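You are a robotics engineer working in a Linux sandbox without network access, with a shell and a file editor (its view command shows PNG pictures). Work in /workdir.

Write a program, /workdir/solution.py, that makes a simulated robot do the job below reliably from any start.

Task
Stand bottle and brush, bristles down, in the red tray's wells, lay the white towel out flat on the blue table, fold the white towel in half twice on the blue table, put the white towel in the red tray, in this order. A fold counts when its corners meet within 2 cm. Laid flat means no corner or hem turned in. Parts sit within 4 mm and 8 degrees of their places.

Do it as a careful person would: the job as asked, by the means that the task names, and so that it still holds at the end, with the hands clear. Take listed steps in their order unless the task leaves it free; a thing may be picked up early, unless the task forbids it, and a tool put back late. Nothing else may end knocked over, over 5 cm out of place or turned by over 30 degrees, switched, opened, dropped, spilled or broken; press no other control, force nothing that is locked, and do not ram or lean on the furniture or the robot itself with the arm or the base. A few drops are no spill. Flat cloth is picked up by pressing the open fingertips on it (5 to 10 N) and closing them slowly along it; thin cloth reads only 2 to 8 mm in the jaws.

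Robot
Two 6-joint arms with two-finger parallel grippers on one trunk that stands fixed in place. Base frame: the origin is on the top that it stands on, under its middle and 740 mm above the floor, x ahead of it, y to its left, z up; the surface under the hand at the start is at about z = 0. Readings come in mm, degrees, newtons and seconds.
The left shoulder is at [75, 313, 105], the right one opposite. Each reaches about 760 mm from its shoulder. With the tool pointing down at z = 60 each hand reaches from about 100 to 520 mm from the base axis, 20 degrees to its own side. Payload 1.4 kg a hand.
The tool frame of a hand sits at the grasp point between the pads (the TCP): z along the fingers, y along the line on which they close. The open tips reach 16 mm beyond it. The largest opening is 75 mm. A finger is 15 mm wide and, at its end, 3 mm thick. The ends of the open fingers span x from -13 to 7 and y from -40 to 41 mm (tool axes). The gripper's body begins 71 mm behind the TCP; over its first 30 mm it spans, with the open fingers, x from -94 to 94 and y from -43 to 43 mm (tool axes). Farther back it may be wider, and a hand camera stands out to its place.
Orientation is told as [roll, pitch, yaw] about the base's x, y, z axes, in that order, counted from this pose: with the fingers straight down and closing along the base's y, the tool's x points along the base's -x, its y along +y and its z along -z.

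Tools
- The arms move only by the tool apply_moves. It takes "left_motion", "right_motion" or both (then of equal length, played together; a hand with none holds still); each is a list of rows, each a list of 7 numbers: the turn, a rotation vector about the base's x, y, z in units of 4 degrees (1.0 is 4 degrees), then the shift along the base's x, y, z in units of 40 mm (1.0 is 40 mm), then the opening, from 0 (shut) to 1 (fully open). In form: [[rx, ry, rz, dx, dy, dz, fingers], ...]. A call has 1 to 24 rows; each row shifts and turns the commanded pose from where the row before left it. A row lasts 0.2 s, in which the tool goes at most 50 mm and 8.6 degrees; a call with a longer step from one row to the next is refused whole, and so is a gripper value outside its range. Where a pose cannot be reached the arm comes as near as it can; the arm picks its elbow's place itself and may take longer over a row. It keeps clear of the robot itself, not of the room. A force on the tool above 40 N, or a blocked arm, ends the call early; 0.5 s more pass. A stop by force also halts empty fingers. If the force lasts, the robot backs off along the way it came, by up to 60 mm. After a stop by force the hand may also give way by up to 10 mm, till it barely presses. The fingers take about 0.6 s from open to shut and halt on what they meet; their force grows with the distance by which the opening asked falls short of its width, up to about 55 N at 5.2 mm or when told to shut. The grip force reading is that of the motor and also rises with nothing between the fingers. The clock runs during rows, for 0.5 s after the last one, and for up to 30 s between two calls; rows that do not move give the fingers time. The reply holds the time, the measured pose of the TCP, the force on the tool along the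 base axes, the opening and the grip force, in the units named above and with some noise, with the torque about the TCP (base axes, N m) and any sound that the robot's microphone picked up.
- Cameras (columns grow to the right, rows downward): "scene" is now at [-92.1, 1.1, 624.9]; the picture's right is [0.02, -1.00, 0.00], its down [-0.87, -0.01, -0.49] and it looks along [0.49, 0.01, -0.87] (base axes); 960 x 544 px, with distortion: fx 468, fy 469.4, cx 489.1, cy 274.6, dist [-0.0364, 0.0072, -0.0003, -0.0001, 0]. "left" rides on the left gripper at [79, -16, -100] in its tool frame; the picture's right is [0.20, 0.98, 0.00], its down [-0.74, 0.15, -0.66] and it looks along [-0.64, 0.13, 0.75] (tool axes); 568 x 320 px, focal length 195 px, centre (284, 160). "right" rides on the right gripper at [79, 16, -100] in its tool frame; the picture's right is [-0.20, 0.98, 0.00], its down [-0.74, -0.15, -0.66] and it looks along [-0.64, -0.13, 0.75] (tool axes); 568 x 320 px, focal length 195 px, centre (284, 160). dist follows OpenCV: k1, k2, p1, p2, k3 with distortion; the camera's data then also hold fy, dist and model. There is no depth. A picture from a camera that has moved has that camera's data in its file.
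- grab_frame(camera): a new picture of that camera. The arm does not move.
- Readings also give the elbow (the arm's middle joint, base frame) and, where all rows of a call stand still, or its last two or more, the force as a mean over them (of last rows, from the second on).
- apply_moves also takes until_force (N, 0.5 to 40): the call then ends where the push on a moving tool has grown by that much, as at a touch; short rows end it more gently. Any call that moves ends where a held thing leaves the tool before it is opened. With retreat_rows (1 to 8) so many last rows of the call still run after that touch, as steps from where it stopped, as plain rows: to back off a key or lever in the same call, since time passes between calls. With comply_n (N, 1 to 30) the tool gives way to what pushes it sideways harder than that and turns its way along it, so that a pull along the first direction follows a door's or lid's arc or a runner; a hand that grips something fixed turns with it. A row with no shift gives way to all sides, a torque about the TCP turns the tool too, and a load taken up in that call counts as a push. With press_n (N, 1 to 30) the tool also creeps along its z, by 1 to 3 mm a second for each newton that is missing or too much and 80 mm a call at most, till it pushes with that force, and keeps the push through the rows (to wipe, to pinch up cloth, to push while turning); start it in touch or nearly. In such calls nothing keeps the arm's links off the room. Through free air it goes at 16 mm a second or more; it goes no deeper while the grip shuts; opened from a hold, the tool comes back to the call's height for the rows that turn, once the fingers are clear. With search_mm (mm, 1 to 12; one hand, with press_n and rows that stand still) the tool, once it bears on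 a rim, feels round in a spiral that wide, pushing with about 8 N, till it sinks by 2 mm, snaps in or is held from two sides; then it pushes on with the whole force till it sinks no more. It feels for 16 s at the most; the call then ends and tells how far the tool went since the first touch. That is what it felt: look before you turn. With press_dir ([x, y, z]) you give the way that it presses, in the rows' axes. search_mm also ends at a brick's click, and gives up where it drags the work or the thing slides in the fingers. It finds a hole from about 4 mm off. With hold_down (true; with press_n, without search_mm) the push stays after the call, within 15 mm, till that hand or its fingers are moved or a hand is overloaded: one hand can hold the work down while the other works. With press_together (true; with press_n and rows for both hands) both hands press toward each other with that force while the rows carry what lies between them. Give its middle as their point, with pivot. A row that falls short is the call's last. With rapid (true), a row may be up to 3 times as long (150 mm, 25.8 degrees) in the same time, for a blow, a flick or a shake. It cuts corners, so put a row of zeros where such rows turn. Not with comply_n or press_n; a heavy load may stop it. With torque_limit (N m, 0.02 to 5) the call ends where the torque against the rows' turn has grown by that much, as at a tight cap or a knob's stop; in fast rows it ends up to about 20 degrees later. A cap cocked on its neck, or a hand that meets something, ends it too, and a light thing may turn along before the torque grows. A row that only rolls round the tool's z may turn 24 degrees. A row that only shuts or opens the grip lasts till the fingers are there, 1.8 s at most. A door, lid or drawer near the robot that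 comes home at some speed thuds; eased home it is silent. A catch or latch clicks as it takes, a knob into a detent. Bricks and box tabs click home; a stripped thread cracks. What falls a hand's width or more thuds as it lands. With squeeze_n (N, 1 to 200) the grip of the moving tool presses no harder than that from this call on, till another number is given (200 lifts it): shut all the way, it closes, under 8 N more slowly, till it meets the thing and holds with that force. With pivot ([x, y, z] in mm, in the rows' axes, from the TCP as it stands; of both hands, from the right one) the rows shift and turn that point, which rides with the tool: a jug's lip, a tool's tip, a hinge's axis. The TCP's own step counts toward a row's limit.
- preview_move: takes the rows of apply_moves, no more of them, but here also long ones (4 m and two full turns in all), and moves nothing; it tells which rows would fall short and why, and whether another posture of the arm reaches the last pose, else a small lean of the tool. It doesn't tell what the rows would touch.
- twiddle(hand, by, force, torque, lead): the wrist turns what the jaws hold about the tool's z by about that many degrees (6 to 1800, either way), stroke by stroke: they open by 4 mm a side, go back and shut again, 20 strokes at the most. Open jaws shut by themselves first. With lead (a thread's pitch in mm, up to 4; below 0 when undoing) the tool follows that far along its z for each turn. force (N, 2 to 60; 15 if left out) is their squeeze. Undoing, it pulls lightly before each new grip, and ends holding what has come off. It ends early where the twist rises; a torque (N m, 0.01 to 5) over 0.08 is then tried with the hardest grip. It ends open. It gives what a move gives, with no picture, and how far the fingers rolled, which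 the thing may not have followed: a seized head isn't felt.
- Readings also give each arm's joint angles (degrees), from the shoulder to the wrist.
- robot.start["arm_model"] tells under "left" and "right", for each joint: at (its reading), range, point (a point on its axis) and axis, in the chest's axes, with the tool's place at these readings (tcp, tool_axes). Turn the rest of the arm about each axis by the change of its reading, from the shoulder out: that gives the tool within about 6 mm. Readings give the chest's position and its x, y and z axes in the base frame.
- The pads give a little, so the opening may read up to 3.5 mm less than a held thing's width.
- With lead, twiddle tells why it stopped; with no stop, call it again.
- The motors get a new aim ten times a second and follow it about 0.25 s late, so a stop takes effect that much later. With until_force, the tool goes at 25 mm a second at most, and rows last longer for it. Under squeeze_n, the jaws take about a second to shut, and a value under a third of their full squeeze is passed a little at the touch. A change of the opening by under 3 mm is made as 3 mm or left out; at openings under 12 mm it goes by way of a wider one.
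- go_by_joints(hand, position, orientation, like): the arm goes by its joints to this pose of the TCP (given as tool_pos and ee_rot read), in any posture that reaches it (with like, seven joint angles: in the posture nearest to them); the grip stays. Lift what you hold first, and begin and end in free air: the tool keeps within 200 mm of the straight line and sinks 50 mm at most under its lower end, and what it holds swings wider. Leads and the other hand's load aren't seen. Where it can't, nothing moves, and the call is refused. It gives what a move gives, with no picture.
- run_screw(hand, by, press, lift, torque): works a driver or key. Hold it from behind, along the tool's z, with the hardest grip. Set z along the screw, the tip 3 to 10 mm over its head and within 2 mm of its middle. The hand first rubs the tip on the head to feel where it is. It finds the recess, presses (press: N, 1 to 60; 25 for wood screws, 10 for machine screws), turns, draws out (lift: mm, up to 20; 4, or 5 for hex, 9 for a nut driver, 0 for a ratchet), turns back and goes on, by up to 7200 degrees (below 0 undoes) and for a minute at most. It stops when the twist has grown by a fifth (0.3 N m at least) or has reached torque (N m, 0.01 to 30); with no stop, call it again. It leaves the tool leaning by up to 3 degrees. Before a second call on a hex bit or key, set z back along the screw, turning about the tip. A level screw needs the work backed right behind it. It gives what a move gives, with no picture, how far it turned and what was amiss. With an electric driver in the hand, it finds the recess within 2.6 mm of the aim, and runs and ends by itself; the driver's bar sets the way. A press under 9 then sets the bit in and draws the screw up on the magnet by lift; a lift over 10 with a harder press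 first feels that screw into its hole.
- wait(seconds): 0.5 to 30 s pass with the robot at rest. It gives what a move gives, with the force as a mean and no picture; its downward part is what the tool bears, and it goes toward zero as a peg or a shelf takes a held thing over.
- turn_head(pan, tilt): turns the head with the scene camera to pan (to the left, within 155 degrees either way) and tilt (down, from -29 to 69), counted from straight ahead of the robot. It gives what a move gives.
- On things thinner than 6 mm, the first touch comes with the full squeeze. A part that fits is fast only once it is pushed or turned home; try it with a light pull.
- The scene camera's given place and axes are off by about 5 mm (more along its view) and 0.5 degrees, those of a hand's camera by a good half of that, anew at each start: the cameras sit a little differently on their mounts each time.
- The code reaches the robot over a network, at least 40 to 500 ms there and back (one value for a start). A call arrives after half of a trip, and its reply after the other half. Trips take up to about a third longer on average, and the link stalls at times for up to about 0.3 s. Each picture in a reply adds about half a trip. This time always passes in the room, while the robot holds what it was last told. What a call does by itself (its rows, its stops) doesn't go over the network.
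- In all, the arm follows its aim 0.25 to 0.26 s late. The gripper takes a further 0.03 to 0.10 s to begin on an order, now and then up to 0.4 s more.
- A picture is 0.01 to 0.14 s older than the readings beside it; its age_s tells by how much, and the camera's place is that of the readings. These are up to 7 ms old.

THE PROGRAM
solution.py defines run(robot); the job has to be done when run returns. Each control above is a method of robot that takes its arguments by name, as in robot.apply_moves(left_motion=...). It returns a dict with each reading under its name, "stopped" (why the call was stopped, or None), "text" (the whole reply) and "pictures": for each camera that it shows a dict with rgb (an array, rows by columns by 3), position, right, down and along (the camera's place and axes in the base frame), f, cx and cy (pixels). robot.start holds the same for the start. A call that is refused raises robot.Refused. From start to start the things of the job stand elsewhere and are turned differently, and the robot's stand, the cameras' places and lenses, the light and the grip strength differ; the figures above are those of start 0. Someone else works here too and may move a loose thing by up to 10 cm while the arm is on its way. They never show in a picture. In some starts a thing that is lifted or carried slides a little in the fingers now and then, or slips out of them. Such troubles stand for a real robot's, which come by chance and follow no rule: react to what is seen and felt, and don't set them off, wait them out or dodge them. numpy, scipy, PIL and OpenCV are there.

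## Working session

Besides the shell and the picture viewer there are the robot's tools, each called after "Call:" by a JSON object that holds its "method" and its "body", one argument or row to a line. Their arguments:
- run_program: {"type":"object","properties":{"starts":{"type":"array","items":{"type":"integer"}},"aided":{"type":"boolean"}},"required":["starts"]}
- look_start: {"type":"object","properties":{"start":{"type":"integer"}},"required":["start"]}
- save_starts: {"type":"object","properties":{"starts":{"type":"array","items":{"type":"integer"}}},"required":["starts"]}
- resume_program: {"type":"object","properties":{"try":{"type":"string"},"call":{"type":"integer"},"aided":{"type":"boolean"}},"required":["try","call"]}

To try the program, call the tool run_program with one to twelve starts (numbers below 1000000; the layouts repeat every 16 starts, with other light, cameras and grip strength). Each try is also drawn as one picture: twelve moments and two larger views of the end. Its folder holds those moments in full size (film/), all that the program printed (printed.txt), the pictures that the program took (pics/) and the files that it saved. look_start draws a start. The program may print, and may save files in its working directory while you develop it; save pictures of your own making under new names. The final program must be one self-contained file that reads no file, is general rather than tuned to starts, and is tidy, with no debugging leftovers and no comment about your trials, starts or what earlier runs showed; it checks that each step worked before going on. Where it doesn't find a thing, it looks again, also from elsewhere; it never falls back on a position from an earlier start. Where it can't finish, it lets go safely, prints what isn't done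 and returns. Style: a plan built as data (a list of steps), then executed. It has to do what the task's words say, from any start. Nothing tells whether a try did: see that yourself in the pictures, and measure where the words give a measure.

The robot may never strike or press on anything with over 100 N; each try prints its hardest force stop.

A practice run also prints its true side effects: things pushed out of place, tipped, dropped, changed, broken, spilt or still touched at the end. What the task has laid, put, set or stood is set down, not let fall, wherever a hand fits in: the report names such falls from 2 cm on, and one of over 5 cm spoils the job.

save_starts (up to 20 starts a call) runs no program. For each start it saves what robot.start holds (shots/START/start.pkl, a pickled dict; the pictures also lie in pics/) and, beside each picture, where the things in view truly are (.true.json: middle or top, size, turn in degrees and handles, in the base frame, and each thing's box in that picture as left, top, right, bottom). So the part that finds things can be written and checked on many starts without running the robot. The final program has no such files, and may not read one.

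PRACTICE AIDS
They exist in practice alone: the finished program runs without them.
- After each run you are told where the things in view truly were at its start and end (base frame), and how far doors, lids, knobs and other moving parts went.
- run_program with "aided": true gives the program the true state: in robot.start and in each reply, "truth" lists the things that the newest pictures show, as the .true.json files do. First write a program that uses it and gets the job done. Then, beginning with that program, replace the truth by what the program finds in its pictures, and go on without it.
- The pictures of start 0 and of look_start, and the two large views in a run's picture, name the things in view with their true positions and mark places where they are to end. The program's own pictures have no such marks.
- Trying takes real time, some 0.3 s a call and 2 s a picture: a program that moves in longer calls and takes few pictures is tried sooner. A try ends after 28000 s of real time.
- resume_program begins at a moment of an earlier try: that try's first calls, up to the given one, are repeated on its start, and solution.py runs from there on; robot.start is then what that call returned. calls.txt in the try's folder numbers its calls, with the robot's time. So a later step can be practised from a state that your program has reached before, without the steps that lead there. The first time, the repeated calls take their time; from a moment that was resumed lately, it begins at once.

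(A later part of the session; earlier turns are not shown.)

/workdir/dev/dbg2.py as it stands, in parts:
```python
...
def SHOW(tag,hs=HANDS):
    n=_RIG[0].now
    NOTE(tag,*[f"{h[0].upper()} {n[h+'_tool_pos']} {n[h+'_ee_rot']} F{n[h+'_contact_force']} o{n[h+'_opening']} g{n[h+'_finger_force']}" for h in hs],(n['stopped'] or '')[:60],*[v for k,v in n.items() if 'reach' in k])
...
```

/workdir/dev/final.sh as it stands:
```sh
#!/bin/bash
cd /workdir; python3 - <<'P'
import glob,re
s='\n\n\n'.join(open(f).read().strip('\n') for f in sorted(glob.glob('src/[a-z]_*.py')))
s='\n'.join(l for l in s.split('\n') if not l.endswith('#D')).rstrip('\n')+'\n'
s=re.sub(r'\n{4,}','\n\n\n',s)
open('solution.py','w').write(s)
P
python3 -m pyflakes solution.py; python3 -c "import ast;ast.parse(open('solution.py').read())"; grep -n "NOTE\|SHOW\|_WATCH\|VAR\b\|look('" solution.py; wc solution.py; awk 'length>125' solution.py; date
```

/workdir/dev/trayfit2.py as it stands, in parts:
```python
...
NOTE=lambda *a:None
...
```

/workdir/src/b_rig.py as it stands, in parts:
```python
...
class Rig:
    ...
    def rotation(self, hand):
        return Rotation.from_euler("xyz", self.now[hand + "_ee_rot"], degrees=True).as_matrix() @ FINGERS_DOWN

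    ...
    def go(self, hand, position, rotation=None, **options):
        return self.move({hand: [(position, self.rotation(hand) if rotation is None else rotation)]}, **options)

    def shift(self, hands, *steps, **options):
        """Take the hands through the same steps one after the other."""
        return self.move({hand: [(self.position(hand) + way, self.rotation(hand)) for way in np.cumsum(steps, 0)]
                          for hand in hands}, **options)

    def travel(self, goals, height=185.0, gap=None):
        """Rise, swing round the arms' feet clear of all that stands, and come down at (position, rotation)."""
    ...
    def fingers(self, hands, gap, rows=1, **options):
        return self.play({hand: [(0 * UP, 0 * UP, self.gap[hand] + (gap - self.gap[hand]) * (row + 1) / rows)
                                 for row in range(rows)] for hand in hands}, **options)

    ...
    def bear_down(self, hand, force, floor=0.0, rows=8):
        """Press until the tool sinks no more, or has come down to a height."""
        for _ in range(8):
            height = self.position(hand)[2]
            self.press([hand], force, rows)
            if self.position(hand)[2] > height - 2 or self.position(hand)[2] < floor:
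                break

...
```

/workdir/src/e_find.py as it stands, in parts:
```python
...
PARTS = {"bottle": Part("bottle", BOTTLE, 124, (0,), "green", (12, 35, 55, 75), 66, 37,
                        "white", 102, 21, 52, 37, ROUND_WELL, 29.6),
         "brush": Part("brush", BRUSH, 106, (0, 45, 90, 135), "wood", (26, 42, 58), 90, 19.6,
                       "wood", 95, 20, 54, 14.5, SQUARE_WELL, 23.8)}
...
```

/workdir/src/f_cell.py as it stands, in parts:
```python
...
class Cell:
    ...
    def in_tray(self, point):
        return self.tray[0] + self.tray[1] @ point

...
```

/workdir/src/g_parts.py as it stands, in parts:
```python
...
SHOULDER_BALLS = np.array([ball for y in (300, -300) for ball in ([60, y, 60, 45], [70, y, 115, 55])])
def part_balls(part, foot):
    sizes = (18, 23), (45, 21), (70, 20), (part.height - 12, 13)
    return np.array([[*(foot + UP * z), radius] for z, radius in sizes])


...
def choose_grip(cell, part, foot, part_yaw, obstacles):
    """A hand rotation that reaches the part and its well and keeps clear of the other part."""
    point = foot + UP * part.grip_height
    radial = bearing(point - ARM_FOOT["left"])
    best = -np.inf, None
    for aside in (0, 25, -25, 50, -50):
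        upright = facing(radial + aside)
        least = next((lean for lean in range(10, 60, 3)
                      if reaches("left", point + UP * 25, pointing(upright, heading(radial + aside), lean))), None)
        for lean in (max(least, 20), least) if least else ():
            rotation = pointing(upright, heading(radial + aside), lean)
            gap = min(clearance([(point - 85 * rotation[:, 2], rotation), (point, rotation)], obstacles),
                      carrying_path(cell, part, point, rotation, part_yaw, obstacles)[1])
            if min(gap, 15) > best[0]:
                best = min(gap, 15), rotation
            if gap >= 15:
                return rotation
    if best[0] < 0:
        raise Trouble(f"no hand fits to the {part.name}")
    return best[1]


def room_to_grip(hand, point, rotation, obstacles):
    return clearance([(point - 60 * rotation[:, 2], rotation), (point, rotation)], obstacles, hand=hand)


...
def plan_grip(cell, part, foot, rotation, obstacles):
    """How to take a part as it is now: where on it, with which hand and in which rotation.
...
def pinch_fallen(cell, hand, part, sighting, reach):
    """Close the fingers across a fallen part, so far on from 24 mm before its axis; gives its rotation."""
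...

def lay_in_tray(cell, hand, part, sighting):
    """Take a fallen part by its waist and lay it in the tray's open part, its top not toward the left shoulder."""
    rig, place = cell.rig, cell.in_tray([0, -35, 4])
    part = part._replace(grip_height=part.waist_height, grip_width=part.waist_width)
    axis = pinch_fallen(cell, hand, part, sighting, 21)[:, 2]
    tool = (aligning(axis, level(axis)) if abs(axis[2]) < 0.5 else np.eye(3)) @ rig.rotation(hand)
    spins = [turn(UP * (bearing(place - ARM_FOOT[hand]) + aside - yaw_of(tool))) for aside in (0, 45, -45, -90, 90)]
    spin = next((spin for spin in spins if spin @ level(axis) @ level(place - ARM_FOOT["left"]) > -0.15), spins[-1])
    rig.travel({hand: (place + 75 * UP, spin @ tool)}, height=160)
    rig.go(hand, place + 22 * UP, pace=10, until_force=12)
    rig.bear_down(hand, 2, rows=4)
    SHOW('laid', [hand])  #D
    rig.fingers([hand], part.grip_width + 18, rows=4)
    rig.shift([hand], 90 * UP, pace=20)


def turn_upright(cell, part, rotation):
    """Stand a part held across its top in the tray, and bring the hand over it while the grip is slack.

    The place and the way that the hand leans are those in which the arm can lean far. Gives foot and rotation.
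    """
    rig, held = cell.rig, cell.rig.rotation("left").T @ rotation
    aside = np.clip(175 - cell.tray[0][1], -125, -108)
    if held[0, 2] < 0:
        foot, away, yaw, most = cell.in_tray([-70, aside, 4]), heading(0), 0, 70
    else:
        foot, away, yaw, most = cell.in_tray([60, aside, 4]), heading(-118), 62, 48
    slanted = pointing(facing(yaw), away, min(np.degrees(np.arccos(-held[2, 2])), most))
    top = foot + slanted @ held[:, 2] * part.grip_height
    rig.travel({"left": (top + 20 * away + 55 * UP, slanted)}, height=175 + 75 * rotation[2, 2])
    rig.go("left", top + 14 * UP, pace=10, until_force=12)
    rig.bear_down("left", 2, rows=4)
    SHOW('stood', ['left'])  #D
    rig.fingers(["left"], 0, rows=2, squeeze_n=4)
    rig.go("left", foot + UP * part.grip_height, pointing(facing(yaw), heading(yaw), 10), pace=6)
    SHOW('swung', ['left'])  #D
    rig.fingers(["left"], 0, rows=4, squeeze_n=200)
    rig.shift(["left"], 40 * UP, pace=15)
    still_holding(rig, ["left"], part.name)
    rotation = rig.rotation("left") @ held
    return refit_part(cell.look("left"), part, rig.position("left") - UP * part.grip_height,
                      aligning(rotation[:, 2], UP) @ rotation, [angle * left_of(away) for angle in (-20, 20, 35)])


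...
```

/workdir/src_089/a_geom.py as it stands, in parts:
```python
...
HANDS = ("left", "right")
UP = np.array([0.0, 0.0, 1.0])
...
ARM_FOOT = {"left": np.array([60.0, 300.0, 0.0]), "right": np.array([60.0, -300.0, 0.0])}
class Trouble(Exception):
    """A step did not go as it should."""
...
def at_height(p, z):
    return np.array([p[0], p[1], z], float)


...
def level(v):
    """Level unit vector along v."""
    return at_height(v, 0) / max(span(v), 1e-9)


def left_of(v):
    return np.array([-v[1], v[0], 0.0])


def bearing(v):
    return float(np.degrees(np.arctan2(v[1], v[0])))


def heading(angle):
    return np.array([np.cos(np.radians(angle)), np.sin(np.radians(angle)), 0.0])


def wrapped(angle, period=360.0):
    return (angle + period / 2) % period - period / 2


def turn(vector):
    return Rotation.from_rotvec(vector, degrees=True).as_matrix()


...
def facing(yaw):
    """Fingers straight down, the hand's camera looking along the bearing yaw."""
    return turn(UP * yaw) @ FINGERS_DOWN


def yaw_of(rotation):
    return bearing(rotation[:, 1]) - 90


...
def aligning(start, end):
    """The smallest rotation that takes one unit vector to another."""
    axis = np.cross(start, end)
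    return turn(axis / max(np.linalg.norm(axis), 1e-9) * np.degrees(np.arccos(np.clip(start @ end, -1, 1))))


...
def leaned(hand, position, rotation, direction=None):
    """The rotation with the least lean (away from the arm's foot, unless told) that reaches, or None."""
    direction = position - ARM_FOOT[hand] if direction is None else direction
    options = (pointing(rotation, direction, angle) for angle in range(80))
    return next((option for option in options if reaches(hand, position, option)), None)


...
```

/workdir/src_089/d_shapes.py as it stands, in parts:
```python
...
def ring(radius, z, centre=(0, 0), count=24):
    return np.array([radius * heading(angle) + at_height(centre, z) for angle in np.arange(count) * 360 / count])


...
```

Call:
{"method": "run_program", "body": {
  "starts": [1,4,5,14,10,11,12,13,23,31],
  "aided": true
}}

```text
start 1: the program ran to its end; ended at 186 s after 136 calls; force stops 0; side effects: none; picture: runs/092_start1/film.png
truly, at the start (base frame, mm): green spotter bottle middle [452.0, 267.0, 62.0], turned 42.0 degrees; tamping brush middle [479.0, 104.0, 53.0], turned 165.0 degrees; white towel middle [327.0, -183.0, 9.0], its own corners [[318.0, -276.0, 9.0], [557.0, -104.0, 18.0], [245.0, -23.0, 3.0], [141.0, -293.0, 3.0]], 67% lying open; blue table top [265.0, 10.0, 0.0], turned -90.0 degrees; red tray top [265.0, 168.0, 4.0], turned 90.0 degrees; red tray middle [265.0, 200.0, 18.0], turned 90.0 degrees; red carpet disc middle [291.0, -570.0, 24.0], turned 90.0 degrees; blue carpet disc middle [237.0, -570.0, 24.0], turned 90.0 degrees; disc stand middle [210.0, -570.0, 9.0], turned 90.0 degrees; green carpet disc middle [183.0, -570.0, 24.0], turned 90.0 degrees; clear press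 plate middle [255.0, 830.0, 20.0], turned 90.0 degrees; clear press plate middle [165.0, 830.0, 20.0], turned 90.0 degrees; plate board middle [165.0, 830.0, 9.0], turned 90.0 degrees; collecting vial middle [300.0, -665.0, 28.0], turned 90.0 degrees; yellow carpet disc middle [129.0, -570.0, 24.0], turned 90.0 degrees; clear press plate middle [75.0, 830.0, 20.0], turned 90.0 degrees
truly, at the end (base frame, mm): green spotter bottle middle [219.0, 332.0, 66.0], turned 13.0 degrees; tamping brush middle [311.0, 332.0, 57.0], turned -90.0 degrees; white towel middle [327.0, -183.0, 9.0], its own corners [[318.0, -276.0, 9.0], [557.0, -104.0, 18.0], [245.0, -23.0, 3.0], [141.0, -293.0, 3.0]], 67% lying open; blue table top [265.0, 10.0, 0.0], turned -90.0 degrees; red tray top [265.0, 168.0, 4.0], turned 90.0 degrees; white extractor lid middle [65.0, -745.0, 21.0], turned 90.0 degrees; leaflet middle [-109.0, -870.0, 133.0], turned 90.0 degrees; collecting vial middle [196.0, -665.0, 28.0], turned 90.0 degrees; clear press plate middle [75.0, 830.0, 20.0], turned 90.0 degrees; residue extractor middle [222.0, -860.0, 46.0], turned 90.0 degrees; collecting vial middle [248.0, -665.0, 28.0], turned 90.0 degrees; clear press plate middle [165.0, 830.0, 20.0], turned 90.0 degrees; green carpet disc middle [183.0, -570.0, 24.0], turned 90.0 degrees; plate board middle [165.0, 830.0, 9.0], turned 90.0 degrees; disc stand middle [210.0, -570.0, 9.0], turned 90.0 degrees; blue carpet disc middle [237.0, -570.0, 24.0], turned 90.0 degrees
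stand the bottle in its well: dropped for practice

start 4: the program ran to its end; ended at 244 s after 159 calls; force stops 0; side effects: none; picture: runs/092_start4/film.png
truly, at the start (base frame, mm): green spotter bottle middle [413.0, 335.0, 62.0], turned -110.0 degrees; tamping brush middle [459.0, 2.0, 53.0], turned 8.0 degrees; white towel middle [270.0, -149.0, 9.0], its own corners [[302.0, -236.0, 9.0], [442.0, 22.0, 19.0], [127.0, -39.0, 3.0], [149.0, -328.0, 3.0]], 67% lying open; blue table top [265.0, 10.0, 0.0], turned -90.0 degrees; red tray top [265.0, 168.0, 4.0], turned 90.0 degrees; red tray middle [265.0, 200.0, 18.0], turned 90.0 degrees; red carpet disc middle [291.0, -570.0, 24.0], turned 90.0 degrees; blue carpet disc middle [237.0, -570.0, 24.0], turned 90.0 degrees; disc stand middle [210.0, -570.0, 9.0], turned 90.0 degrees; green carpet disc middle [183.0, -570.0, 24.0], turned 90.0 degrees; clear press plate middle [255.0, 830.0, 20.0], turned 90.0 degrees; clear press plate middle [165.0, 830.0, 20.0], turned 90.0 degrees; plate board middle [165.0, 830.0, 9.0], turned 90.0 degrees; collecting vial middle [300.0, -665.0, 28.0], turned 90.0 degrees; yellow carpet disc middle [129.0, -570.0, 24.0], turned 90.0 degrees; collecting vial middle [248.0, -665.0, 28.0], turned 90.0 degrees
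truly, at the end (base frame, mm): green spotter bottle middle [220.0, 331.0, 66.0], turned -124.0 degrees; tamping brush middle [311.0, 330.0, 57.0], turned 90.0 degrees; white towel middle [270.0, -149.0, 9.0], its own corners [[302.0, -236.0, 9.0], [443.0, 21.0, 19.0], [127.0, -39.0, 3.0], [149.0, -328.0, 3.0]], 67% lying open; blue table top [265.0, 10.0, 0.0], turned -90.0 degrees; red tray top [265.0, 168.0, 4.0], turned 90.0 degrees; white extractor lid middle [65.0, -745.0, 21.0], turned 90.0 degrees; leaflet middle [-109.0, -870.0, 133.0], turned 90.0 degrees; collecting vial middle [196.0, -665.0, 28.0], turned 90.0 degrees; clear press plate middle [75.0, 830.0, 20.0], turned 90.0 degrees; residue extractor middle [222.0, -860.0, 46.0], turned 90.0 degrees; clear press plate middle [165.0, 830.0, 20.0], turned 90.0 degrees; collecting vial middle [248.0, -665.0, 28.0], turned 90.0 degrees; green carpet disc middle [183.0, -570.0, 24.0], turned 90.0 degrees; plate board middle [165.0, 830.0, 9.0], turned 90.0 degrees; disc stand middle [210.0, -570.0, 9.0], turned 90.0 degrees; blue carpet disc middle [237.0, -570.0, 24.0], turned 90.0 degrees
stand the bottle in its well: dropped for practice

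start 5: the program ran to its end; ended at 320 s after 205 calls; force stops 0; side effects: none; picture: runs/092_start5/film.png
truly, at the start (base frame, mm): green spotter bottle middle [493.0, -15.0, 62.0], turned -85.0 degrees; tamping brush middle [527.0, 221.0, 53.0], turned -32.0 degrees; white towel middle [319.0, -284.0, 9.0], its own corners [[321.0, -377.0, 9.0], [538.0, -178.0, 18.0], [219.0, -135.0, 3.0], [147.0, -416.0, 3.0]], 67% lying open; blue table top [265.0, -40.0, 0.0], turned -90.0 degrees; red tray top [265.0, 118.0, 4.0], turned 90.0 degrees; red tray middle [265.0, 150.0, 18.0], turned 90.0 degrees; red carpet disc middle [291.0, -620.0, 24.0], turned 90.0 degrees; blue carpet disc middle [237.0, -620.0, 24.0], turned 90.0 degrees; disc stand middle [210.0, -620.0, 9.0], turned 90.0 degrees; green carpet disc middle [183.0, -620.0, 24.0], turned 90.0 degrees; yellow carpet disc middle [129.0, -620.0, 24.0], turned 90.0 degrees; collecting vial middle [300.0, -715.0, 28.0], turned 90.0 degrees
truly, at the end (base frame, mm): green spotter bottle middle [220.0, 281.0, 66.0], turned 156.0 degrees; tamping brush middle [310.0, 281.0, 57.0], turned -90.0 degrees; white towel middle [319.0, -284.0, 9.0], its own corners [[321.0, -377.0, 9.0], [538.0, -178.0, 18.0], [219.0, -135.0, 3.0], [147.0, -416.0, 3.0]], 67% lying open; blue table top [265.0, -40.0, 0.0], turned -90.0 degrees; red tray top [265.0, 117.0, 4.0], turned 90.0 degrees; white extractor lid middle [65.0, -795.0, 21.0], turned 90.0 degrees; collecting vial middle [144.0, -715.0, 28.0], turned 90.0 degrees; clear press plate middle [75.0, 780.0, 20.0], turned 90.0 degrees; leaflet middle [-109.0, -920.0, 133.0], turned 90.0 degrees; collecting vial middle [196.0, -715.0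, 28.0], turned 90.0 degrees; plate board middle [165.0, 780.0, 9.0], turned 90.0 degrees; green carpet disc middle [183.0, -620.0, 24.0], turned 90.0 degrees; collecting vial middle [248.0, -715.0, 28.0], turned 90.0 degrees; residue extractor middle [222.0, -910.0, 46.0], turned 90.0 degrees; disc stand middle [210.0, -620.0, 9.0], turned 90.0 degrees; blue carpet disc middle [237.0, -620.0, 24.0], turned 90.0 degrees
stand the bottle in its well: dropped for practice
stand the bottle in its well: an arm was stopped on its way
stand the bottle in its well: the bottle is not in the fingers

start 14: the program ran to its end; ended at 489 s after 238 calls; force stops 0; side effects: none; picture: runs/092_start14/film.png
truly, at the start (base frame, mm): green spotter bottle middle [414.0, 442.0, 62.0], turned -119.0 degrees; tamping brush middle [508.0, 315.0, 53.0], turned 20.0 degrees; white towel middle [238.0, -129.0, 9.0], its own corners [[279.0, -212.0, 9.0], [391.0, 60.0, 18.0], [83.0, -36.0, 3.0], [138.0, -321.0, 3.0]], 67% lying open; blue table top [265.0, 60.0, 0.0], turned -90.0 degrees; red tray top [265.0, 218.0, 4.0], turned 90.0 degrees; red carpet disc middle [291.0, -520.0, 24.0], turned 90.0 degrees; red tray middle [265.0, 250.0, 18.0], turned 90.0 degrees; blue carpet disc middle [237.0, -520.0, 24.0], turned 90.0 degrees; disc stand middle [210.0, -520.0, 9.0], turned 90.0 degrees; green carpet disc middle [183.0, -520.0, 24.0], turned 90.0 degrees; collecting vial middle [300.0, -615.0, 28.0], turned 90.0 degrees; yellow carpet disc middle [129.0, -520.0, 24.0], turned 90.0 degrees; collecting vial middle [248.0, -615.0, 28.0], turned 90.0 degrees; clear press plate middle [165.0, 880.0, 20.0], turned 90.0 degrees; clear press plate middle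 [255.0, 880.0, 20.0], turned 90.0 degrees; plate board middle [165.0, 880.0, 9.0], turned 90.0 degrees
truly, at the end (base frame, mm): green spotter bottle middle [221.0, 381.0, 66.0], turned -79.0 degrees; tamping brush middle [310.0, 381.0, 57.0], turned -90.0 degrees; white towel middle [238.0, -129.0, 9.0], its own corners [[279.0, -212.0, 9.0], [394.0, 55.0, 14.0], [83.0, -36.0, 3.0], [138.0, -321.0, 3.0]], 67% lying open; blue table top [265.0, 60.0, 0.0], turned -90.0 degrees; red tray top [265.0, 217.0, 4.0], turned 90.0 degrees; leaflet middle [-109.0, -820.0, 133.0], turned 90.0 degrees; white extractor lid middle [65.0, -695.0, 21.0], turned 90.0 degrees; residue extractor middle [222.0, -810.0, 46.0], turned 90.0 degrees; collecting vial middle [196.0, -615.0, 28.0], turned 90.0 degrees; clear press plate middle [75.0, 880.0, 20.0], turned 90.0 degrees; plate board middle [165.0, 880.0, 9.0], turned 90.0 degrees; collecting vial middle [248.0, -615.0, 28.0], turned 90.0 degrees; green carpet disc middle [183.0, -520.0, 24.0], turned 90.0 degrees; collecting vial middle [300.0, -615.0, 28.0], turned 90.0 degrees; disc stand middle [210.0, -520.0, 9.0], turned 90.0 degrees; blue carpet disc middle [237.0, -520.0, 24.0], turned 90.0 degrees
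stand the brush in its well: dropped for practice
stand the brush in its well: an arm was stopped on its way
stand the brush in its well: an arm was stopped on its way

start 10: the program ran to its end; ended at 176 s after 115 calls; force stops 0; side effects: none; picture: runs/092_start10/film.png
truly, at the start (base frame, mm): green spotter bottle middle [436.0, 232.0, 62.0], turned 79.0 degrees; tamping brush middle [416.0, 381.0, 53.0], turned 150.0 degrees; white towel middle [277.0, -216.0, 9.0], its own corners [[331.0, -292.0, 9.0], [397.0, -5.0, 18.0], [109.0, -149.0, 3.0], [209.0, -421.0, 3.0]], 67% lying open; blue table top [265.0, 10.0, 0.0], turned -90.0 degrees; red tray top [265.0, 168.0, 4.0], turned 90.0 degrees; red tray middle [265.0, 200.0, 18.0], turned 90.0 degrees; red carpet disc middle [291.0, -570.0, 24.0], turned 90.0 degrees; blue carpet disc middle [237.0, -570.0, 24.0], turned 90.0 degrees; clear press plate middle [255.0, 830.0, 20.0], turned 90.0 degrees; disc stand middle [210.0, -570.0, 9.0], turned 90.0 degrees; clear press plate middle [165.0, 830.0, 20.0], turned 90.0 degrees; plate board middle [165.0, 830.0, 9.0], turned 90.0 degrees; green carpet disc middle [183.0, -570.0, 24.0], turned 90.0 degrees; clear press plate middle [75.0, 830.0, 20.0], turned 90.0 degrees; collecting vial middle [300.0, -665.0, 28.0], turned 90.0 degrees; yellow carpet disc middle [129.0, -570.0, 24.0], turned 90.0 degrees
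truly, at the end (base frame, mm): green spotter bottle middle [220.0, 330.0, 66.0], turned -168.0 degrees; tamping brush middle [311.0, 331.0, 57.0], turned 90.0 degrees; white towel middle [277.0, -216.0, 9.0], its own corners [[331.0, -292.0, 9.0], [397.0, -5.0, 18.0], [109.0, -149.0, 3.0], [209.0, -421.0, 3.0]], 67% lying open; blue table top [265.0, 10.0, 0.0], turned -90.0 degrees; red tray top [265.0, 167.0, 4.0], turned 90.0 degrees; white extractor lid middle [65.0, -745.0, 21.0], turned 90.0 degrees; collecting vial middle [144.0, -665.0, 28.0], turned 90.0 degrees; leaflet middle [-109.0, -870.0, 133.0], turned 90.0 degrees; collecting vial middle [196.0, -665.0, 28.0], turned 90.0 degrees; clear press plate middle [75.0, 830.0, 20.0], turned 90.0 degrees; residue extractor middle [222.0, -860.0, 46.0], turned 90.0 degrees; collecting vial middle [248.0, -665.0, 28.0], turned 90.0 degrees; green carpet disc middle [183.0, -570.0, 24.0], turned 90.0 degrees; plate board middle [165.0, 830.0, 9.0], turned 90.0 degrees; disc stand middle [210.0, -570.0, 9.0], turned 90.0 degrees; blue carpet disc middle [237.0, -570.0, 24.0], turned 90.0 degrees
stand the bottle in its well: dropped for practice

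start 11: the program ran to its end; ended at 274 s after 88 calls; force stops 0; side effects: none; picture: runs/092_start11/film.png
truly, at the start (base frame, mm): green spotter bottle middle [423.0, 241.0, 62.0], turned -60.0 degrees; tamping brush middle [512.0, 304.0, 53.0], turned 76.0 degrees; white towel middle [294.0, -281.0, 9.0], its own corners [[349.0, -356.0, 9.0], [411.0, -68.0, 18.0], [125.0, -217.0, 3.0], [230.0, -487.0, 3.0]], 67% lying open; blue table top [265.0, -40.0, 0.0], turned -90.0 degrees; red tray top [265.0, 118.0, 4.0], turned 90.0 degrees; red tray middle [265.0, 150.0, 18.0], turned 90.0 degrees; red carpet disc middle [291.0, -620.0, 24.0], turned 90.0 degrees; blue carpet disc middle [237.0, -620.0, 24.0], turned 90.0 degrees; disc stand middle [210.0, -620.0, 9.0], turned 90.0 degrees; green carpet disc middle [183.0, -620.0, 24.0], turned 90.0 degrees; yellow carpet disc middle [129.0, -620.0, 24.0], turned 90.0 degrees; collecting vial middle [300.0, -715.0, 28.0], turned 90.0 degrees
truly, at the end (base frame, mm): green spotter bottle middle [220.0, 281.0, 66.0], turned -21.0 degrees; tamping brush middle [263.0, 279.0, 57.0], turned 92.0 degrees; white towel middle [294.0, -281.0, 9.0], its own corners [[349.0, -356.0, 9.0], [411.0, -68.0, 18.0], [125.0, -217.0, 3.0], [230.0, -487.0, 3.0]], 67% lying open; blue table top [265.0, -40.0, 0.0], turned -90.0 degrees; red tray top [265.0, 117.0, 4.0], turned 90.0 degrees; white extractor lid middle [65.0, -795.0, 21.0], turned 90.0 degrees; leaflet middle [-109.0, -920.0, 133.0], turned 90.0 degrees; collecting vial middle [196.0, -715.0, 28.0], turned 90.0 degrees; plate board middle [165.0, 780.0, 9.0], turned 90.0 degrees; green carpet disc middle [183.0, -620.0, 24.0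], turned 90.0 degrees; collecting vial middle [248.0, -715.0, 28.0], turned 90.0 degrees; residue extractor middle [222.0, -910.0, 46.0], turned 90.0 degrees; clear press plate middle [255.0, 780.0, 20.0], turned 90.0 degrees; disc stand middle [210.0, -620.0, 9.0], turned 90.0 degrees; blue carpet disc middle [237.0, -620.0, 24.0], turned 90.0 degrees; collecting vial middle [300.0, -715.0, 28.0], turned 90.0 degrees
stand the brush in its well: dropped for practice
stand the brush in its well: no hand fits to the brush
stand the brush in its well: no hand fits to the brush
stand the brush in its well: no hand fits to the brush
stand the brush in its well: no hand fits to the brush
stand the brush in its well: no hand fits to the brush
stand the brush in its well: no hand fits to the brush
stand the brush in its well: no hand fits to the brush
stand the brush in its well: no hand fits to the brush
stand the brush in its well: no hand fits to the brush
Not done: stand the brush in its well

start 12: the program ran to its end; ended at 254 s after 133 calls; force stops 0; side effects: none; picture: runs/092_start12/film.png
truly, at the start (base frame, mm): green spotter bottle middle [416.0, 241.0, 62.0], turned -156.0 degrees; tamping brush middle [432.0, 111.0, 53.0], turned -105.0 degrees; white towel middle [322.0, -236.0, 9.0], its own corners [[321.0, -329.0, 9.0], [544.0, -138.0, 18.0], [227.0, -83.0, 3.0], [146.0, -362.0, 3.0]], 67% lying open; blue table top [265.0, 10.0, 0.0], turned -90.0 degrees; red tray top [265.0, 168.0, 4.0], turned 90.0 degrees; red tray middle [265.0, 200.0, 18.0], turned 90.0 degrees; red carpet disc middle [291.0, -570.0, 24.0], turned 90.0 degrees; blue carpet disc middle [237.0, -570.0, 24.0], turned 90.0 degrees; disc stand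 middle [210.0, -570.0, 9.0], turned 90.0 degrees; green carpet disc middle [183.0, -570.0, 24.0], turned 90.0 degrees; collecting vial middle [300.0, -665.0, 28.0], turned 90.0 degrees; yellow carpet disc middle [129.0, -570.0, 24.0], turned 90.0 degrees; collecting vial middle [248.0, -665.0, 28.0], turned 90.0 degrees; collecting vial middle [196.0, -665.0, 28.0], turned 90.0 degrees
truly, at the end (base frame, mm): green spotter bottle middle [220.0, 331.0, 66.0], turned 165.0 degrees; tamping brush middle [311.0, 331.0, 57.0], turned -90.0 degrees; white towel middle [322.0, -236.0, 9.0], its own corners [[321.0, -329.0, 9.0], [544.0, -138.0, 18.0], [227.0, -83.0, 3.0], [146.0, -362.0, 3.0]], 67% lying open; blue table top [265.0, 10.0, 0.0], turned -90.0 degrees; red tray top [265.0, 167.0, 4.0], turned 90.0 degrees; white extractor lid middle [65.0, -745.0, 21.0], turned 90.0 degrees; leaflet middle [-109.0, -870.0, 133.0], turned 90.0 degrees; collecting vial middle [196.0, -665.0, 28.0], turned 90.0 degrees; residue extractor middle [222.0, -860.0, 46.0], turned 90.0 degrees; plate board middle [165.0, 830.0, 9.0], turned 90.0 degrees; collecting vial middle [248.0, -665.0, 28.0], turned 90.0 degrees; green carpet disc middle [183.0, -570.0, 24.0], turned 90.0 degrees; disc stand middle [210.0, -570.0, 9.0], turned 90.0 degrees; blue carpet disc middle [237.0, -570.0, 24.0], turned 90.0 degrees; collecting vial middle [300.0, -665.0, 28.0], turned 90.0 degrees; red carpet disc middle [291.0, -570.0, 24.0], turned 90.0 degrees
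stand the bottle in its well: the bottle is not in the fingers
stand the brush in its well: dropped for practice

start 13: the program ran to its end; ended at 552 s after 254 calls; force stops 0; side effects: none; picture: runs/092_start13/film.png
truly, at the start (base frame, mm): green spotter bottle middle [494.0, 352.0, 62.0], turned -1.0 degrees; tamping brush middle [427.0, 180.0, 53.0], turned 75.0 degrees; white towel middle [329.0, -194.0, 9.0], its own corners [[340.0, -286.0, 9.0], [536.0, -66.0, 18.0], [214.0, -54.0, 3.0], [171.0, -341.0, 3.0]], 67% lying open; blue table top [265.0, 10.0, 0.0], turned -90.0 degrees; red tray top [265.0, 168.0, 4.0], turned 90.0 degrees; red tray middle [265.0, 200.0, 18.0], turned 90.0 degrees; red carpet disc middle [291.0, -570.0, 24.0], turned 90.0 degrees; blue carpet disc middle [237.0, -570.0, 24.0], turned 90.0 degrees; disc stand middle [210.0, -570.0, 9.0], turned 90.0 degrees; clear press plate middle [255.0, 830.0, 20.0], turned 90.0 degrees; green carpet disc middle [183.0, -570.0, 24.0], turned 90.0 degrees; clear press plate middle [165.0, 830.0, 20.0], turned 90.0 degrees; plate board middle [165.0, 830.0, 9.0], turned 90.0 degrees; collecting vial middle [300.0, -665.0, 28.0], turned 90.0 degrees; yellow carpet disc middle [129.0, -570.0, 24.0], turned 90.0 degrees; collecting vial middle [248.0, -665.0, 28.0], turned 90.0 degrees
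truly, at the end (base frame, mm): green spotter bottle middle [259.0, 169.0, 23.0], turned 64.0 degrees; tamping brush middle [427.0, 180.0, 53.0], turned 75.0 degrees; white towel middle [329.0, -194.0, 9.0], its own corners [[340.0, -286.0, 9.0], [536.0, -66.0, 18.0], [214.0, -54.0, 3.0], [171.0, -341.0, 3.0]], 67% lying open; blue table top [265.0, 10.0, 0.0], turned -90.0 degrees; red tray top [262.0, 169.0, 4.0], turned 90.0 degrees; white extractor lid middle [65.0, -745.0, 21.0], turned 90.0 degrees; leaflet middle [-109.0, -870.0, 133.0], turned 90.0 degrees; collecting vial middle [196.0, -665.0, 28.0], turned 90.0 degrees; residue extractor middle [222.0, -860.0, 46.0], turned 90.0 degrees; collecting vial middle [248.0, -665.0, 28.0], turned 90.0 degrees; green carpet disc middle [183.0, -570.0, 24.0], turned 90.0 degrees; disc stand middle [210.0, -570.0, 9.0], turned 90.0 degrees; blue carpet disc middle [237.0, -570.0, 24.0], turned 90.0 degrees; collecting vial middle [300.0, -665.0, 28.0], turned 90.0 degrees; red carpet disc middle [291.0, -570.0, 24.0], turned 90.0 degrees
stand the bottle in its well: dropped for practice
Not done: stand the bottle in its well; stand the brush in its well

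start 23: the program ran to its end; ended at 195 s after 133 calls; force stops 0; side effects: none; picture: runs/092_start23/film.png
truly, at the start (base frame, mm): green spotter bottle middle [450.0, 3.0, 62.0], turned 151.0 degrees; tamping brush middle [516.0, 230.0, 53.0], turned -33.0 degrees; white towel middle [265.0, -324.0, 9.0], its own corners [[280.0, -415.0, 9.0], [468.0, -189.0, 18.0], [146.0, -188.0, 3.0], [112.0, -476.0, 3.0]], 67% lying open; blue table top [265.0, -90.0, 0.0], turned -90.0 degrees; red tray top [265.0, 68.0, 4.0], turned 90.0 degrees; red tray middle [265.0, 100.0, 18.0], turned 90.0 degrees; red carpet disc middle [291.0, -670.0, 24.0], turned 90.0 degrees; blue carpet disc middle [237.0, -670.0, 24.0], turned 90.0 degrees; disc stand middle [210.0, -670.0, 9.0], turned 90.0 degrees; green carpet disc middle [183.0, -670.0, 24.0], turned 90.0 degrees
truly, at the end (base frame, mm): green spotter bottle middle [220.0, 231.0, 66.0], turned -11.0 degrees; tamping brush middle [311.0, 230.0, 57.0], turned -90.0 degrees; white towel middle [265.0, -324.0, 9.0], its own corners [[280.0, -415.0, 9.0], [468.0, -189.0, 18.0], [146.0, -188.0, 3.0], [112.0, -476.0, 3.0]], 67% lying open; blue table top [265.0, -90.0, 0.0], turned -90.0 degrees; red tray top [265.0, 67.0, 4.0], turned 90.0 degrees; clear press plate middle [75.0, 730.0, 20.0], turned 90.0 degrees; white extractor lid middle [65.0, -845.0, 21.0], turned 90.0 degrees; collecting vial middle [144.0, -765.0, 28.0], turned 90.0 degrees; plate board middle [165.0, 730.0, 9.0], turned 90.0 degrees; collecting vial middle [196.0, -765.0, 28.0], turned 90.0 degrees; leaflet middle [-109.0, -970.0, 133.0], turned 90.0 degrees; green carpet disc middle [183.0, -670.0, 24.0],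 turned 90.0 degrees; clear press plate middle [255.0, 730.0, 20.0], turned 90.0 degrees; collecting vial middle [248.0, -765.0, 28.0], turned 90.0 degrees; disc stand middle [210.0, -670.0, 9.0], turned 90.0 degrees; blue carpet disc middle [237.0, -670.0, 24.0], turned 90.0 degrees
stand the bottle in its well: dropped for practice

start 31: the program ran to its end; ended at 297 s after 162 calls; force stops 0; side effects: none; picture: runs/092_start31/film.png
truly, at the start (base frame, mm): green spotter bottle middle [537.0, 229.0, 62.0], turned -44.0 degrees; tamping brush middle [499.0, 307.0, 53.0], turned 177.0 degrees; white towel middle [246.0, -147.0, 9.0], its own corners [[295.0, -226.0, 9.0], [380.0, 56.0, 18.0], [83.0, -69.0, 3.0], [165.0, -348.0, 3.0]], 67% lying open; blue table top [265.0, 110.0, 0.0], turned -90.0 degrees; red tray top [265.0, 268.0, 4.0], turned 90.0 degrees; red tray middle [265.0, 300.0, 18.0], turned 90.0 degrees; red carpet disc middle [291.0, -470.0, 24.0], turned 90.0 degrees; disc stand middle [210.0, -470.0, 9.0], turned 90.0 degrees; green carpet disc middle [183.0, -470.0, 24.0], turned 90.0 degrees; collecting vial middle [300.0, -565.0, 28.0], turned 90.0 degrees; collecting vial middle [248.0, -565.0, 28.0], turned 90.0 degrees; yellow carpet disc middle [129.0, -470.0, 24.0], turned 90.0 degrees; collecting vial middle [196.0, -565.0, 28.0], turned 90.0 degrees; collecting vial middle [144.0, -565.0, 28.0], turned 90.0 degrees
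truly, at the end (base frame, mm): green spotter bottle middle [219.0, 430.0, 66.0], turned -116.0 degrees; tamping brush middle [310.0, 431.0, 57.0], turned -90.0 degrees; white towel middle [246.0, -147.0, 9.0], its own corners [[295.0, -226.0, 9.0], [380.0, 56.0, 18.0], [83.0, -69.0, 3.0], [165.0, -348.0, 3.0]], 67% lying open; blue table top [265.0, 110.0, 0.0], turned -90.0 degrees; red tray top [265.0, 268.0, 4.0], turned 90.0 degrees; leaflet middle [-109.0, -770.0, 133.0], turned 90.0 degrees; white extractor lid middle [65.0, -645.0, 21.0], turned 90.0 degrees; residue extractor middle [222.0, -760.0, 46.0], turned 90.0 degrees; collecting vial middle [196.0, -565.0, 28.0], turned 90.0 degrees; collecting vial middle [248.0, -565.0, 28.0], turned 90.0 degrees; green carpet disc middle [183.0, -470.0, 24.0], turned 90.0 degrees; clear press plate middle [165.0, 930.0, 20.0], turned 90.0 degrees; collecting vial middle [300.0, -565.0, 28.0], turned 90.0 degrees; plate board middle [165.0, 930.0, 9.0], turned 90.0 degrees; disc stand middle [210.0, -470.0, 9.0], turned 90.0 degrees; blue carpet disc middle [237.0, -470.0, 24.0], turned 90.0 degrees
stand the bottle in its well: dropped for practice
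stand the bottle in its well: the bottle does not sit well in the fingers
```

```bash
cd /workdir; bash dev/final.sh; for d in runs/092_*; do echo == $d; grep -E "DROPPED|plan (top|waist)|hangs|trouble|CUT.*force" $d/notes.txt | sed -E 's/ R \[.*//; s/ F\[[^]]*\]//' | cut -c1-130 | head -12; done
```

```text
 1710 10492 84516 solution.py
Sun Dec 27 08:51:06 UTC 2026
== runs/092_start1
  30.3 DROPPED bottle [217.1 328.5 153.1]
  30.3 trouble L [217.1, 328.5, 153.1] [-17.9, -34.5, -29.1] o75.0 g0.1
  38.4 plan top left [190.3 207.1  15.9] [ 90.1 -43.4  -0.1] [   0.    0. -100.] -26
  88.8 hangs [168.5  89.1  48.4] [29.4 -1.4 95.6]
== runs/092_start10
  33.1 DROPPED bottle [291.7 292.4 160.6]
  33.1 trouble L [291.7, 292.4, 160.6] [4.3, -4.2, -22.0] o74.6 g0.1
  40.9 plan top left [316.5 239.   16.4] [  6.4 -99.8   0.1] [   0.    0. -100.] -86
 100.2 hangs [192.4  97.1  36.3] [-1.7 -2.9 99.9]
== runs/092_start11
 101.2 DROPPED brush [245.1 271.6 179.5]
 101.2 trouble L [245.1, 271.6, 179.5] [4.0, -3.1, 9.4] o75.0 g0.1
 105.7 trouble L [46.5, 645.5, 189.0] [0.2, -12.5, 92.2] o75.0 g0.1
 105.7 trouble L [46.5, 645.5, 189.0] [0.2, -12.5, 92.2] o75.0 g0.1
 105.7 trouble L [46.5, 645.5, 189.0] [0.2, -12.5, 92.2] o75.0 g0.1
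 105.7 trouble L [46.5, 645.5, 189.0] [0.2, -12.5, 92.2] o75.0 g0.1
 105.7 trouble L [46.5, 645.5, 189.0] [0.2, -12.5, 92.2] o75.0 g0.1
 105.7 trouble L [46.5, 645.5, 189.0] [0.2, -12.5, 92.2] o75.0 g0.1
 105.7 trouble L [46.5, 645.5, 189.0] [0.2, -12.5, 92.2] o75.0 g0.1
 105.7 trouble L [46.5, 645.5, 189.0] [0.2, -12.5, 92.2] o75.0 g0.1
 105.7 trouble L [46.5, 645.5, 189.0] [0.2, -12.5, 92.2] o75.0 g0.1
== runs/092_start12
  24.6 trouble L [420.3, 236.7, 137.4] [0.2, -19.0, -10.2] o0.0 g39.8
 122.9 DROPPED brush [301.9 339.6 178. ]
 122.9 trouble L [301.9, 339.6, 178.0] [10.9, -8.5, -19.1] o74.7 g0.0
 128.1 plan top left [247.2 360.2  15.7] [-9.2 99.6  0.1] [   0.    0. -100.] -265
 211.5 hangs [222.   94.1  41.6] [-33.2  -1.5  94.3]
== runs/092_start13
  35.2 DROPPED bottle [292.9 333.2 150.5]
  35.2 trouble L [292.9, 333.2, 150.5] [13.0, -35.5, 18.1] o74.5 g0.2
  42.4 plan top left [351.2 302.   53. ] [-39.7 -89.7 -19.5] [   0.    0. -100.] -114
  59.1 plan waist left [389.6 307.   48.9] [-53.8 -84.3  -0.1] [   0.    0. -100.] -123
 109.4 plan waist left [224.4 193.2  15.8] [ 87.  -49.3   0.1] [   0.    0. -100.] -30
 172.8 plan waist left [211.  189.9  16.1] [ 89.8 -44.    0.1] [   0.    0. -100.] -26
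 228.4 plan waist left [207.1 190.7  15.6] [ 90.3 -43.   -0.3] [   0.    0. -100.] -25
 282.1 plan waist left [209.3 189.3  15.7] [ 90.6 -42.4  -0.3] [   0.    0. -100.] -25
 337.2 plan waist left [207.8 189.5  15.3] [ 91.3 -40.9  -0.4] [   0.    0. -100.] -24
 387.9 plan waist left [210.8 191.   15.6] [ 90.3 -43.   -0.1] [   0.    0. -100.] -25
 447.3 plan waist left [205.1 192.9  15.5] [ 90.6 -42.3  -0.2] [   0.    0. -100.] -25
 496.8 plan waist left [208.5 189.5  15.7] [ 90.6 -42.4  -0.2] [   0.    0. -100.] -25
== runs/092_start14
  70.8 DROPPED brush [256.8 399.5 177.6]
  70.8 trouble L [256.8, 399.5, 177.6] [9.3, -10.1, 56.3] o74.5 g0.2
  73.8 plan waist left [286.5 439.3  15.5] [-87.8  11.6  46.4] [   0.    0. -100.] -7
  94.7 plan top left [313.1 434.9  18.8] [-82.8  56.1   0.1] [   0.    0. -100.] -214
 177.9 hangs [231.9 151.4  42.7] [-34.   -8.9  93.6]
 182.6 trouble L [328.0, 118.3, 168.3] [-3.8, 12.6, 61.4] o0.0 g41.2
 191.5 plan waist left [319.4  42.3  16.6] [ 94.  -34.   -0.3] [   0.    0. -100.] -20
 254.2 plan top left [223.4 248.   16. ] [ 86.  -51.    0.2] [   0.    0. -100.] -31
 304.6 trouble L [300.0, 188.7, 162.6] [0.2, -5.1, -21.5] o0.0 g45.1
 313.5 plan waist left [245.4 237.7  15.8] [ 83.3 -55.4   0.3] [   0.    0. -100.] -34
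 387.6 plan top left [223.7 250.   15.9] [ 84.5 -53.5   0.2] [   0.    0. -100.] -32
 464.9 hangs [198.9 151.7  36.5] [-1.1 -9.5 99.5]
== runs/092_start23
  31.7 DROPPED bottle [350.2  99.8 159.3]
  31.7 trouble L [350.2, 99.8, 159.3] [15.9, -9.8, -48.4] o74.4 g0.0
  41.0 plan top left [569.   14.3  16.1] [-66.5 -74.7   0.1] [ 56.7  14.2 -81.2] 48
  50.1 plan waist right [525.8 -55.4  18.8] [68.5 72.8  0.4] [ 39.3  41.8 -81.9] 47
  66.2 plan top left [564.1  -1.3  10.7] [-65.6 -75.3   6.2] [ 59.1  11.  -79.9] 49
 116.7 hangs [331.   -2.8  34.1] [-6.9  5.3 99.6]
== runs/092_start31
  34.8 DROPPED bottle [209.2 431.4 156. ]
  34.8 trouble L [209.2, 431.4, 156.0] [20.2, -27.0, -25.1] o74.5 g0.1
  43.1 plan top left [269.7 395.9  23.5] [ 4.3 92.3 38.3] [   0.    0. -100.] 87
  79.2 trouble L [261.4, 488.2, 93.1] [-6.2, -6.7, 85.7] o0.0 g35.7
  86.7 plan waist left [273.5 398.2  22.2] [ 1.9 94.5 32.7] [   0.    0. -100.] 89
 144.7 plan top left [222.7 247.1  16.8] [ 97.8 -20.9   0.2] [   0.    0. -100.] -12
 196.6 hangs [189.  181.   39.8] [  1.2  -1.9 100. ]
== runs/092_start4
  29.5 DROPPED bottle [279.5 331.5 164.5]
  29.5 trouble L [279.5, 331.5, 164.5] [-12.0, -38.4, 22.5] o75.0 g0.0
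  36.2 plan top left [365.3 273.1  17.6] [-74.7 -66.5  -0.4] [   0.    0. -100.] -138
  94.4 hangs [207.1  94.7  38.6] [ -2.5  -1.3 100. ]
== runs/092_start5
  35.8 DROPPED bottle [200.3 301.  151.5]
  35.8 trouble L [200.3, 301.0, 151.5] [-8.2, -13.5, -54.7] o74.9 g0.0
  45.8 plan waist left [231.5 312.   39.2] [ 70.3 -65.6  27.5] [   0.    0. -100.] -43
  83.5 trouble L [274.2, 203.9, 155.7] [4.9, -11.2, -35.1] o0.0 g45.8
  92.5 plan top left [226.1 301.   47.4] [ 98.7 -16.3  -1.3] [   0.    0. -100.] -9
 145.8 hangs [195.2  49.2  38.3] [-5.1 -0.9 99.9]
 152.3 trouble L [219.1, 284.4, 152.9] [0.4, -11.1, -5.8] o0.0 g45.9
 160.3 plan top left [230.3 258.2  53. ] [-20.8 -96.6 -15.5] [   0.    0. -100.] -102
 222.5 hangs [199.1  50.5  37. ] [-7.2 -2.2 99.7]
python3.13: No module named pyflakes
```

```bash
cd /workdir; python3 - <<'E'
p='src/g_parts.py'; s=open(p).read()
s=s.replace("    if best[0] < 0:\n        raise Trouble(f\"no hand fits","    if best[0] < -12:\n        raise Trouble(f\"no hand fits")
a=s.index("def lay_in_tray"); b=s.index("def turn_upright")
s=s[:a]+'''def laying_pose(cell, hand, tool, to_top, obstacles):
    """Where in the tray's open part, and how turned, a held part leaves the most room for a grip at its top."""
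    options = []
    for x, y, aside in product((0, -15), (-35, -70, 0), (0, 45, -45, 90, -90)):
        place = cell.in_tray([x, y, 26])
        spin = turn(UP * (bearing(place - ARM_FOOT[hand]) + aside - yaw_of(tool)))
        room = min(room_to_grip("left", place + spin @ to_top, facing(bearing(spin @ to_top) + error), obstacles)
                   for error in (-15, 15))
        if leaned(hand, place, spin @ tool) is not None:
            options.append((min(room, 25) - abs(aside) / 30, place, spin @ tool))
    if not options:
        raise Trouble(f"the {hand} hand does not reach the tray")
    return max(options, key=lambda option: option[0])[1:]


def lay_in_tray(cell, hand, part, sighting, obstacles):
    """Take a fallen part by its waist and lay it in the tray, where its top is easy to grip."""
    rig, part = cell.rig, part._replace(grip_height=part.waist_height, grip_width=part.waist_width)
    axis = pinch_fallen(cell, hand, part, sighting, 21)[:, 2]
    tool = (aligning(axis, level(axis)) if abs(axis[2]) < 0.5 else np.eye(3)) @ rig.rotation(hand)
    place, tool = laying_pose(cell, hand, tool, level(axis) * (part.top_height - part.waist_height), obstacles)
    rig.travel({hand: (place + 53 * UP, tool)}, height=160)
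    rig.go(hand, place, pace=10, until_force=12)
    rig.bear_down(hand, 2, rows=4)
    SHOW('laid', [hand])  #D
    rig.fingers([hand], part.grip_width + 18, rows=4)
    rig.shift([hand], 90 * UP, pace=20)


'''+s[b:]
s=s.replace("lay_in_tray(cell, hand, part, sighting)\n","lay_in_tray(cell, hand, part, sighting, obstacles)\n")
open(p,'w').write(s)
E
cat > /tmp/t5.py <<'E'
exec(open('dev/off.py').read())
import time
class C(Cell):
    def __init__(s,off): s.tray=(np.array([265.,200+off,0]),np.eye(3)); s.fumbled=False
t=time.time()
for off,br in ((0,(427,180)),(-100,(482,248)),(100,(499,307)),(0,(414,279)),(0,(432,111))):
    c=C(off); ob=np.vstack([SHOULDER_BALLS,part_balls(PARTS['brush'],np.array([*br,0.]))]); o=[]
    for hand_ in HANDS:
        for flip in (1,-1):
            pl,tool=laying_pose(c,hand_,facing(10),heading(10)*50*flip,ob); ax=heading(yaw_of(tool))*flip
            ok=[plan_grip(c,PARTS['bottle'],at_height(pl+d,20)-52*ax,np.c_[np.cross(left_of(ax),ax),left_of(ax),ax],ob)[0][0] for d in ring(14,0,count=6)]
            o.append((hand_[0],flip,pl[:2].round().tolist(),round(wrapped(yaw_of(tool))),''.join(ok)))
    print(off,o)
print(time.time()-t)
c=C(-50); ob=np.vstack([SHOULDER_BALLS,part_balls(PARTS['bottle'],np.array([220,281,4.]))])
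for x in (260,263,268): g=choose_grip(c,PARTS['brush'],np.array([x,279,4.]),2,ob); print(g[:,2]*100,yaw_of(g))
E
python3 /tmp/t5.py; grep -n -B12 -A12 "beyond - 5.5" src/i_cloth.py
```

```text
0 [('l', 1, [265.0, 130.0], -40, 'tttttt'), ('l', -1, [265.0, 165.0], 57, 'tttttt'), ('r', 1, [265.0, 165.0], 66, 'tttttt'), ('r', -1, [265.0, 165.0], 66, 'tttttt')]
-100 [('l', 1, [265.0, 65.0], -49, 'tttttt'), ('l', -1, [265.0, 65.0], 41, 'tttttt'), ('r', 1, [265.0, 65.0], 61, 'tttttt'), ('r', -1, [265.0, 65.0], 61, 'tttttt')]
100 [('l', 1, [265.0, 265.0], -10, 'tttttt'), ('l', -1, [265.0, 265.0], 80, 'tttttt'), ('r', 1, [265.0, 265.0], 70, 'tttttt'), ('r', -1, [265.0, 265.0], 70, 'tttttt')]
0 [('l', 1, [265.0, 165.0], -33, 'tttttt'), ('l', -1, [265.0, 165.0], 57, 'tttttt'), ('r', 1, [265.0, 130.0], 65, 'tttttt'), ('r', -1, [265.0, 165.0], 66, 'tttttt')]
0 [('l', 1, [250.0, 200.0], -28, 'tttttt'), ('l', -1, [265.0, 165.0], 57, 'tttttt'), ('r', 1, [265.0, 165.0], 66, 'tttttt'), ('r', -1, [265.0, 165.0], 66, 'tttttt')]
2.4887712001800537
[ 34.   -3.6 -94. ] -5.994092949108463
[ 34.   -3.5 -94. ] -5.906141113770502
[ 34.   -3.4 -94. ] -5.76513455797236
388-        return (55 + cloth_beyond(view, tips + 55 * back - 20 * outward, back),
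389-                cloth_beyond(view, tips + 16 * back, outward))
390-
391-    end_error, last_twist = sight("right", 40)
392-    trial = middles["right"] + end_error - 14 * ahead - 24 * across
393-    reach(trial + 30 * UP, last_twist - 7)
394-    rig.bear_down("right", 3)
395-    top = rig.fingertips("right")[2]
396-    SHOW('touch', ['right']); NOTE('touch margins', rig.fingertips('right'), 0, 0)  #D
397-    rig.lift_off(["right"])
398-    reach(trial + (top + 15) * UP, last_twist - 7)
399-    behind, beyond = margins(at_height(rig.fingertips("right"), top), last_twist)
400:    target = at_height(rig.fingertips("right") + (grip + 2 - behind) * ahead + (beyond - 5.5) * across, top + 15)
401-    NOTE('dry', beyond, behind, rig.fingertips('right'), middles['right'], end_error)  #D
402-
403-    error = sight("left", -MIDDLING_PINCH.tilt)[0]
404-    _, twist = pinch(cell, "right", towel, middles["left"], 0 * UP, across, bearing(ahead), MIDDLING_PINCH,
405-                     hover=34, trust=(0, 20), error=error)
406-    start, last_twist = rig.fingertips("right"), last_twist - 7
407-    lean = max(np.degrees(np.arcsin(rig.rotation("right")[:, 2] @ ahead)) - 3, 0)
408-    target = target + lean * across
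409-    NOTE('held', start, 0, 0, lean, middles['left'], error); cell.look('scene')  #D
410-
411-    def arc(*stations):
412-        return {"right": [pose(at_height(start + share * (target - start), z), twist + share * (last_twist - twist),
```

```bash
cd /workdir; sed -i 's/(beyond - 5.5) \* across/(beyond - 6) * across/' src/i_cloth.py; bash dev/final.sh 2>/dev/null; awk 'length>120' solution.py; grep -c "#D\|NOTE\|SHOW" solution.py; cp solution.py final_093.py; rm -rf src_093; cp -r src src_093
```

```text
 1723 10573 85172 solution.py
0
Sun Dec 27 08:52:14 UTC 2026
```

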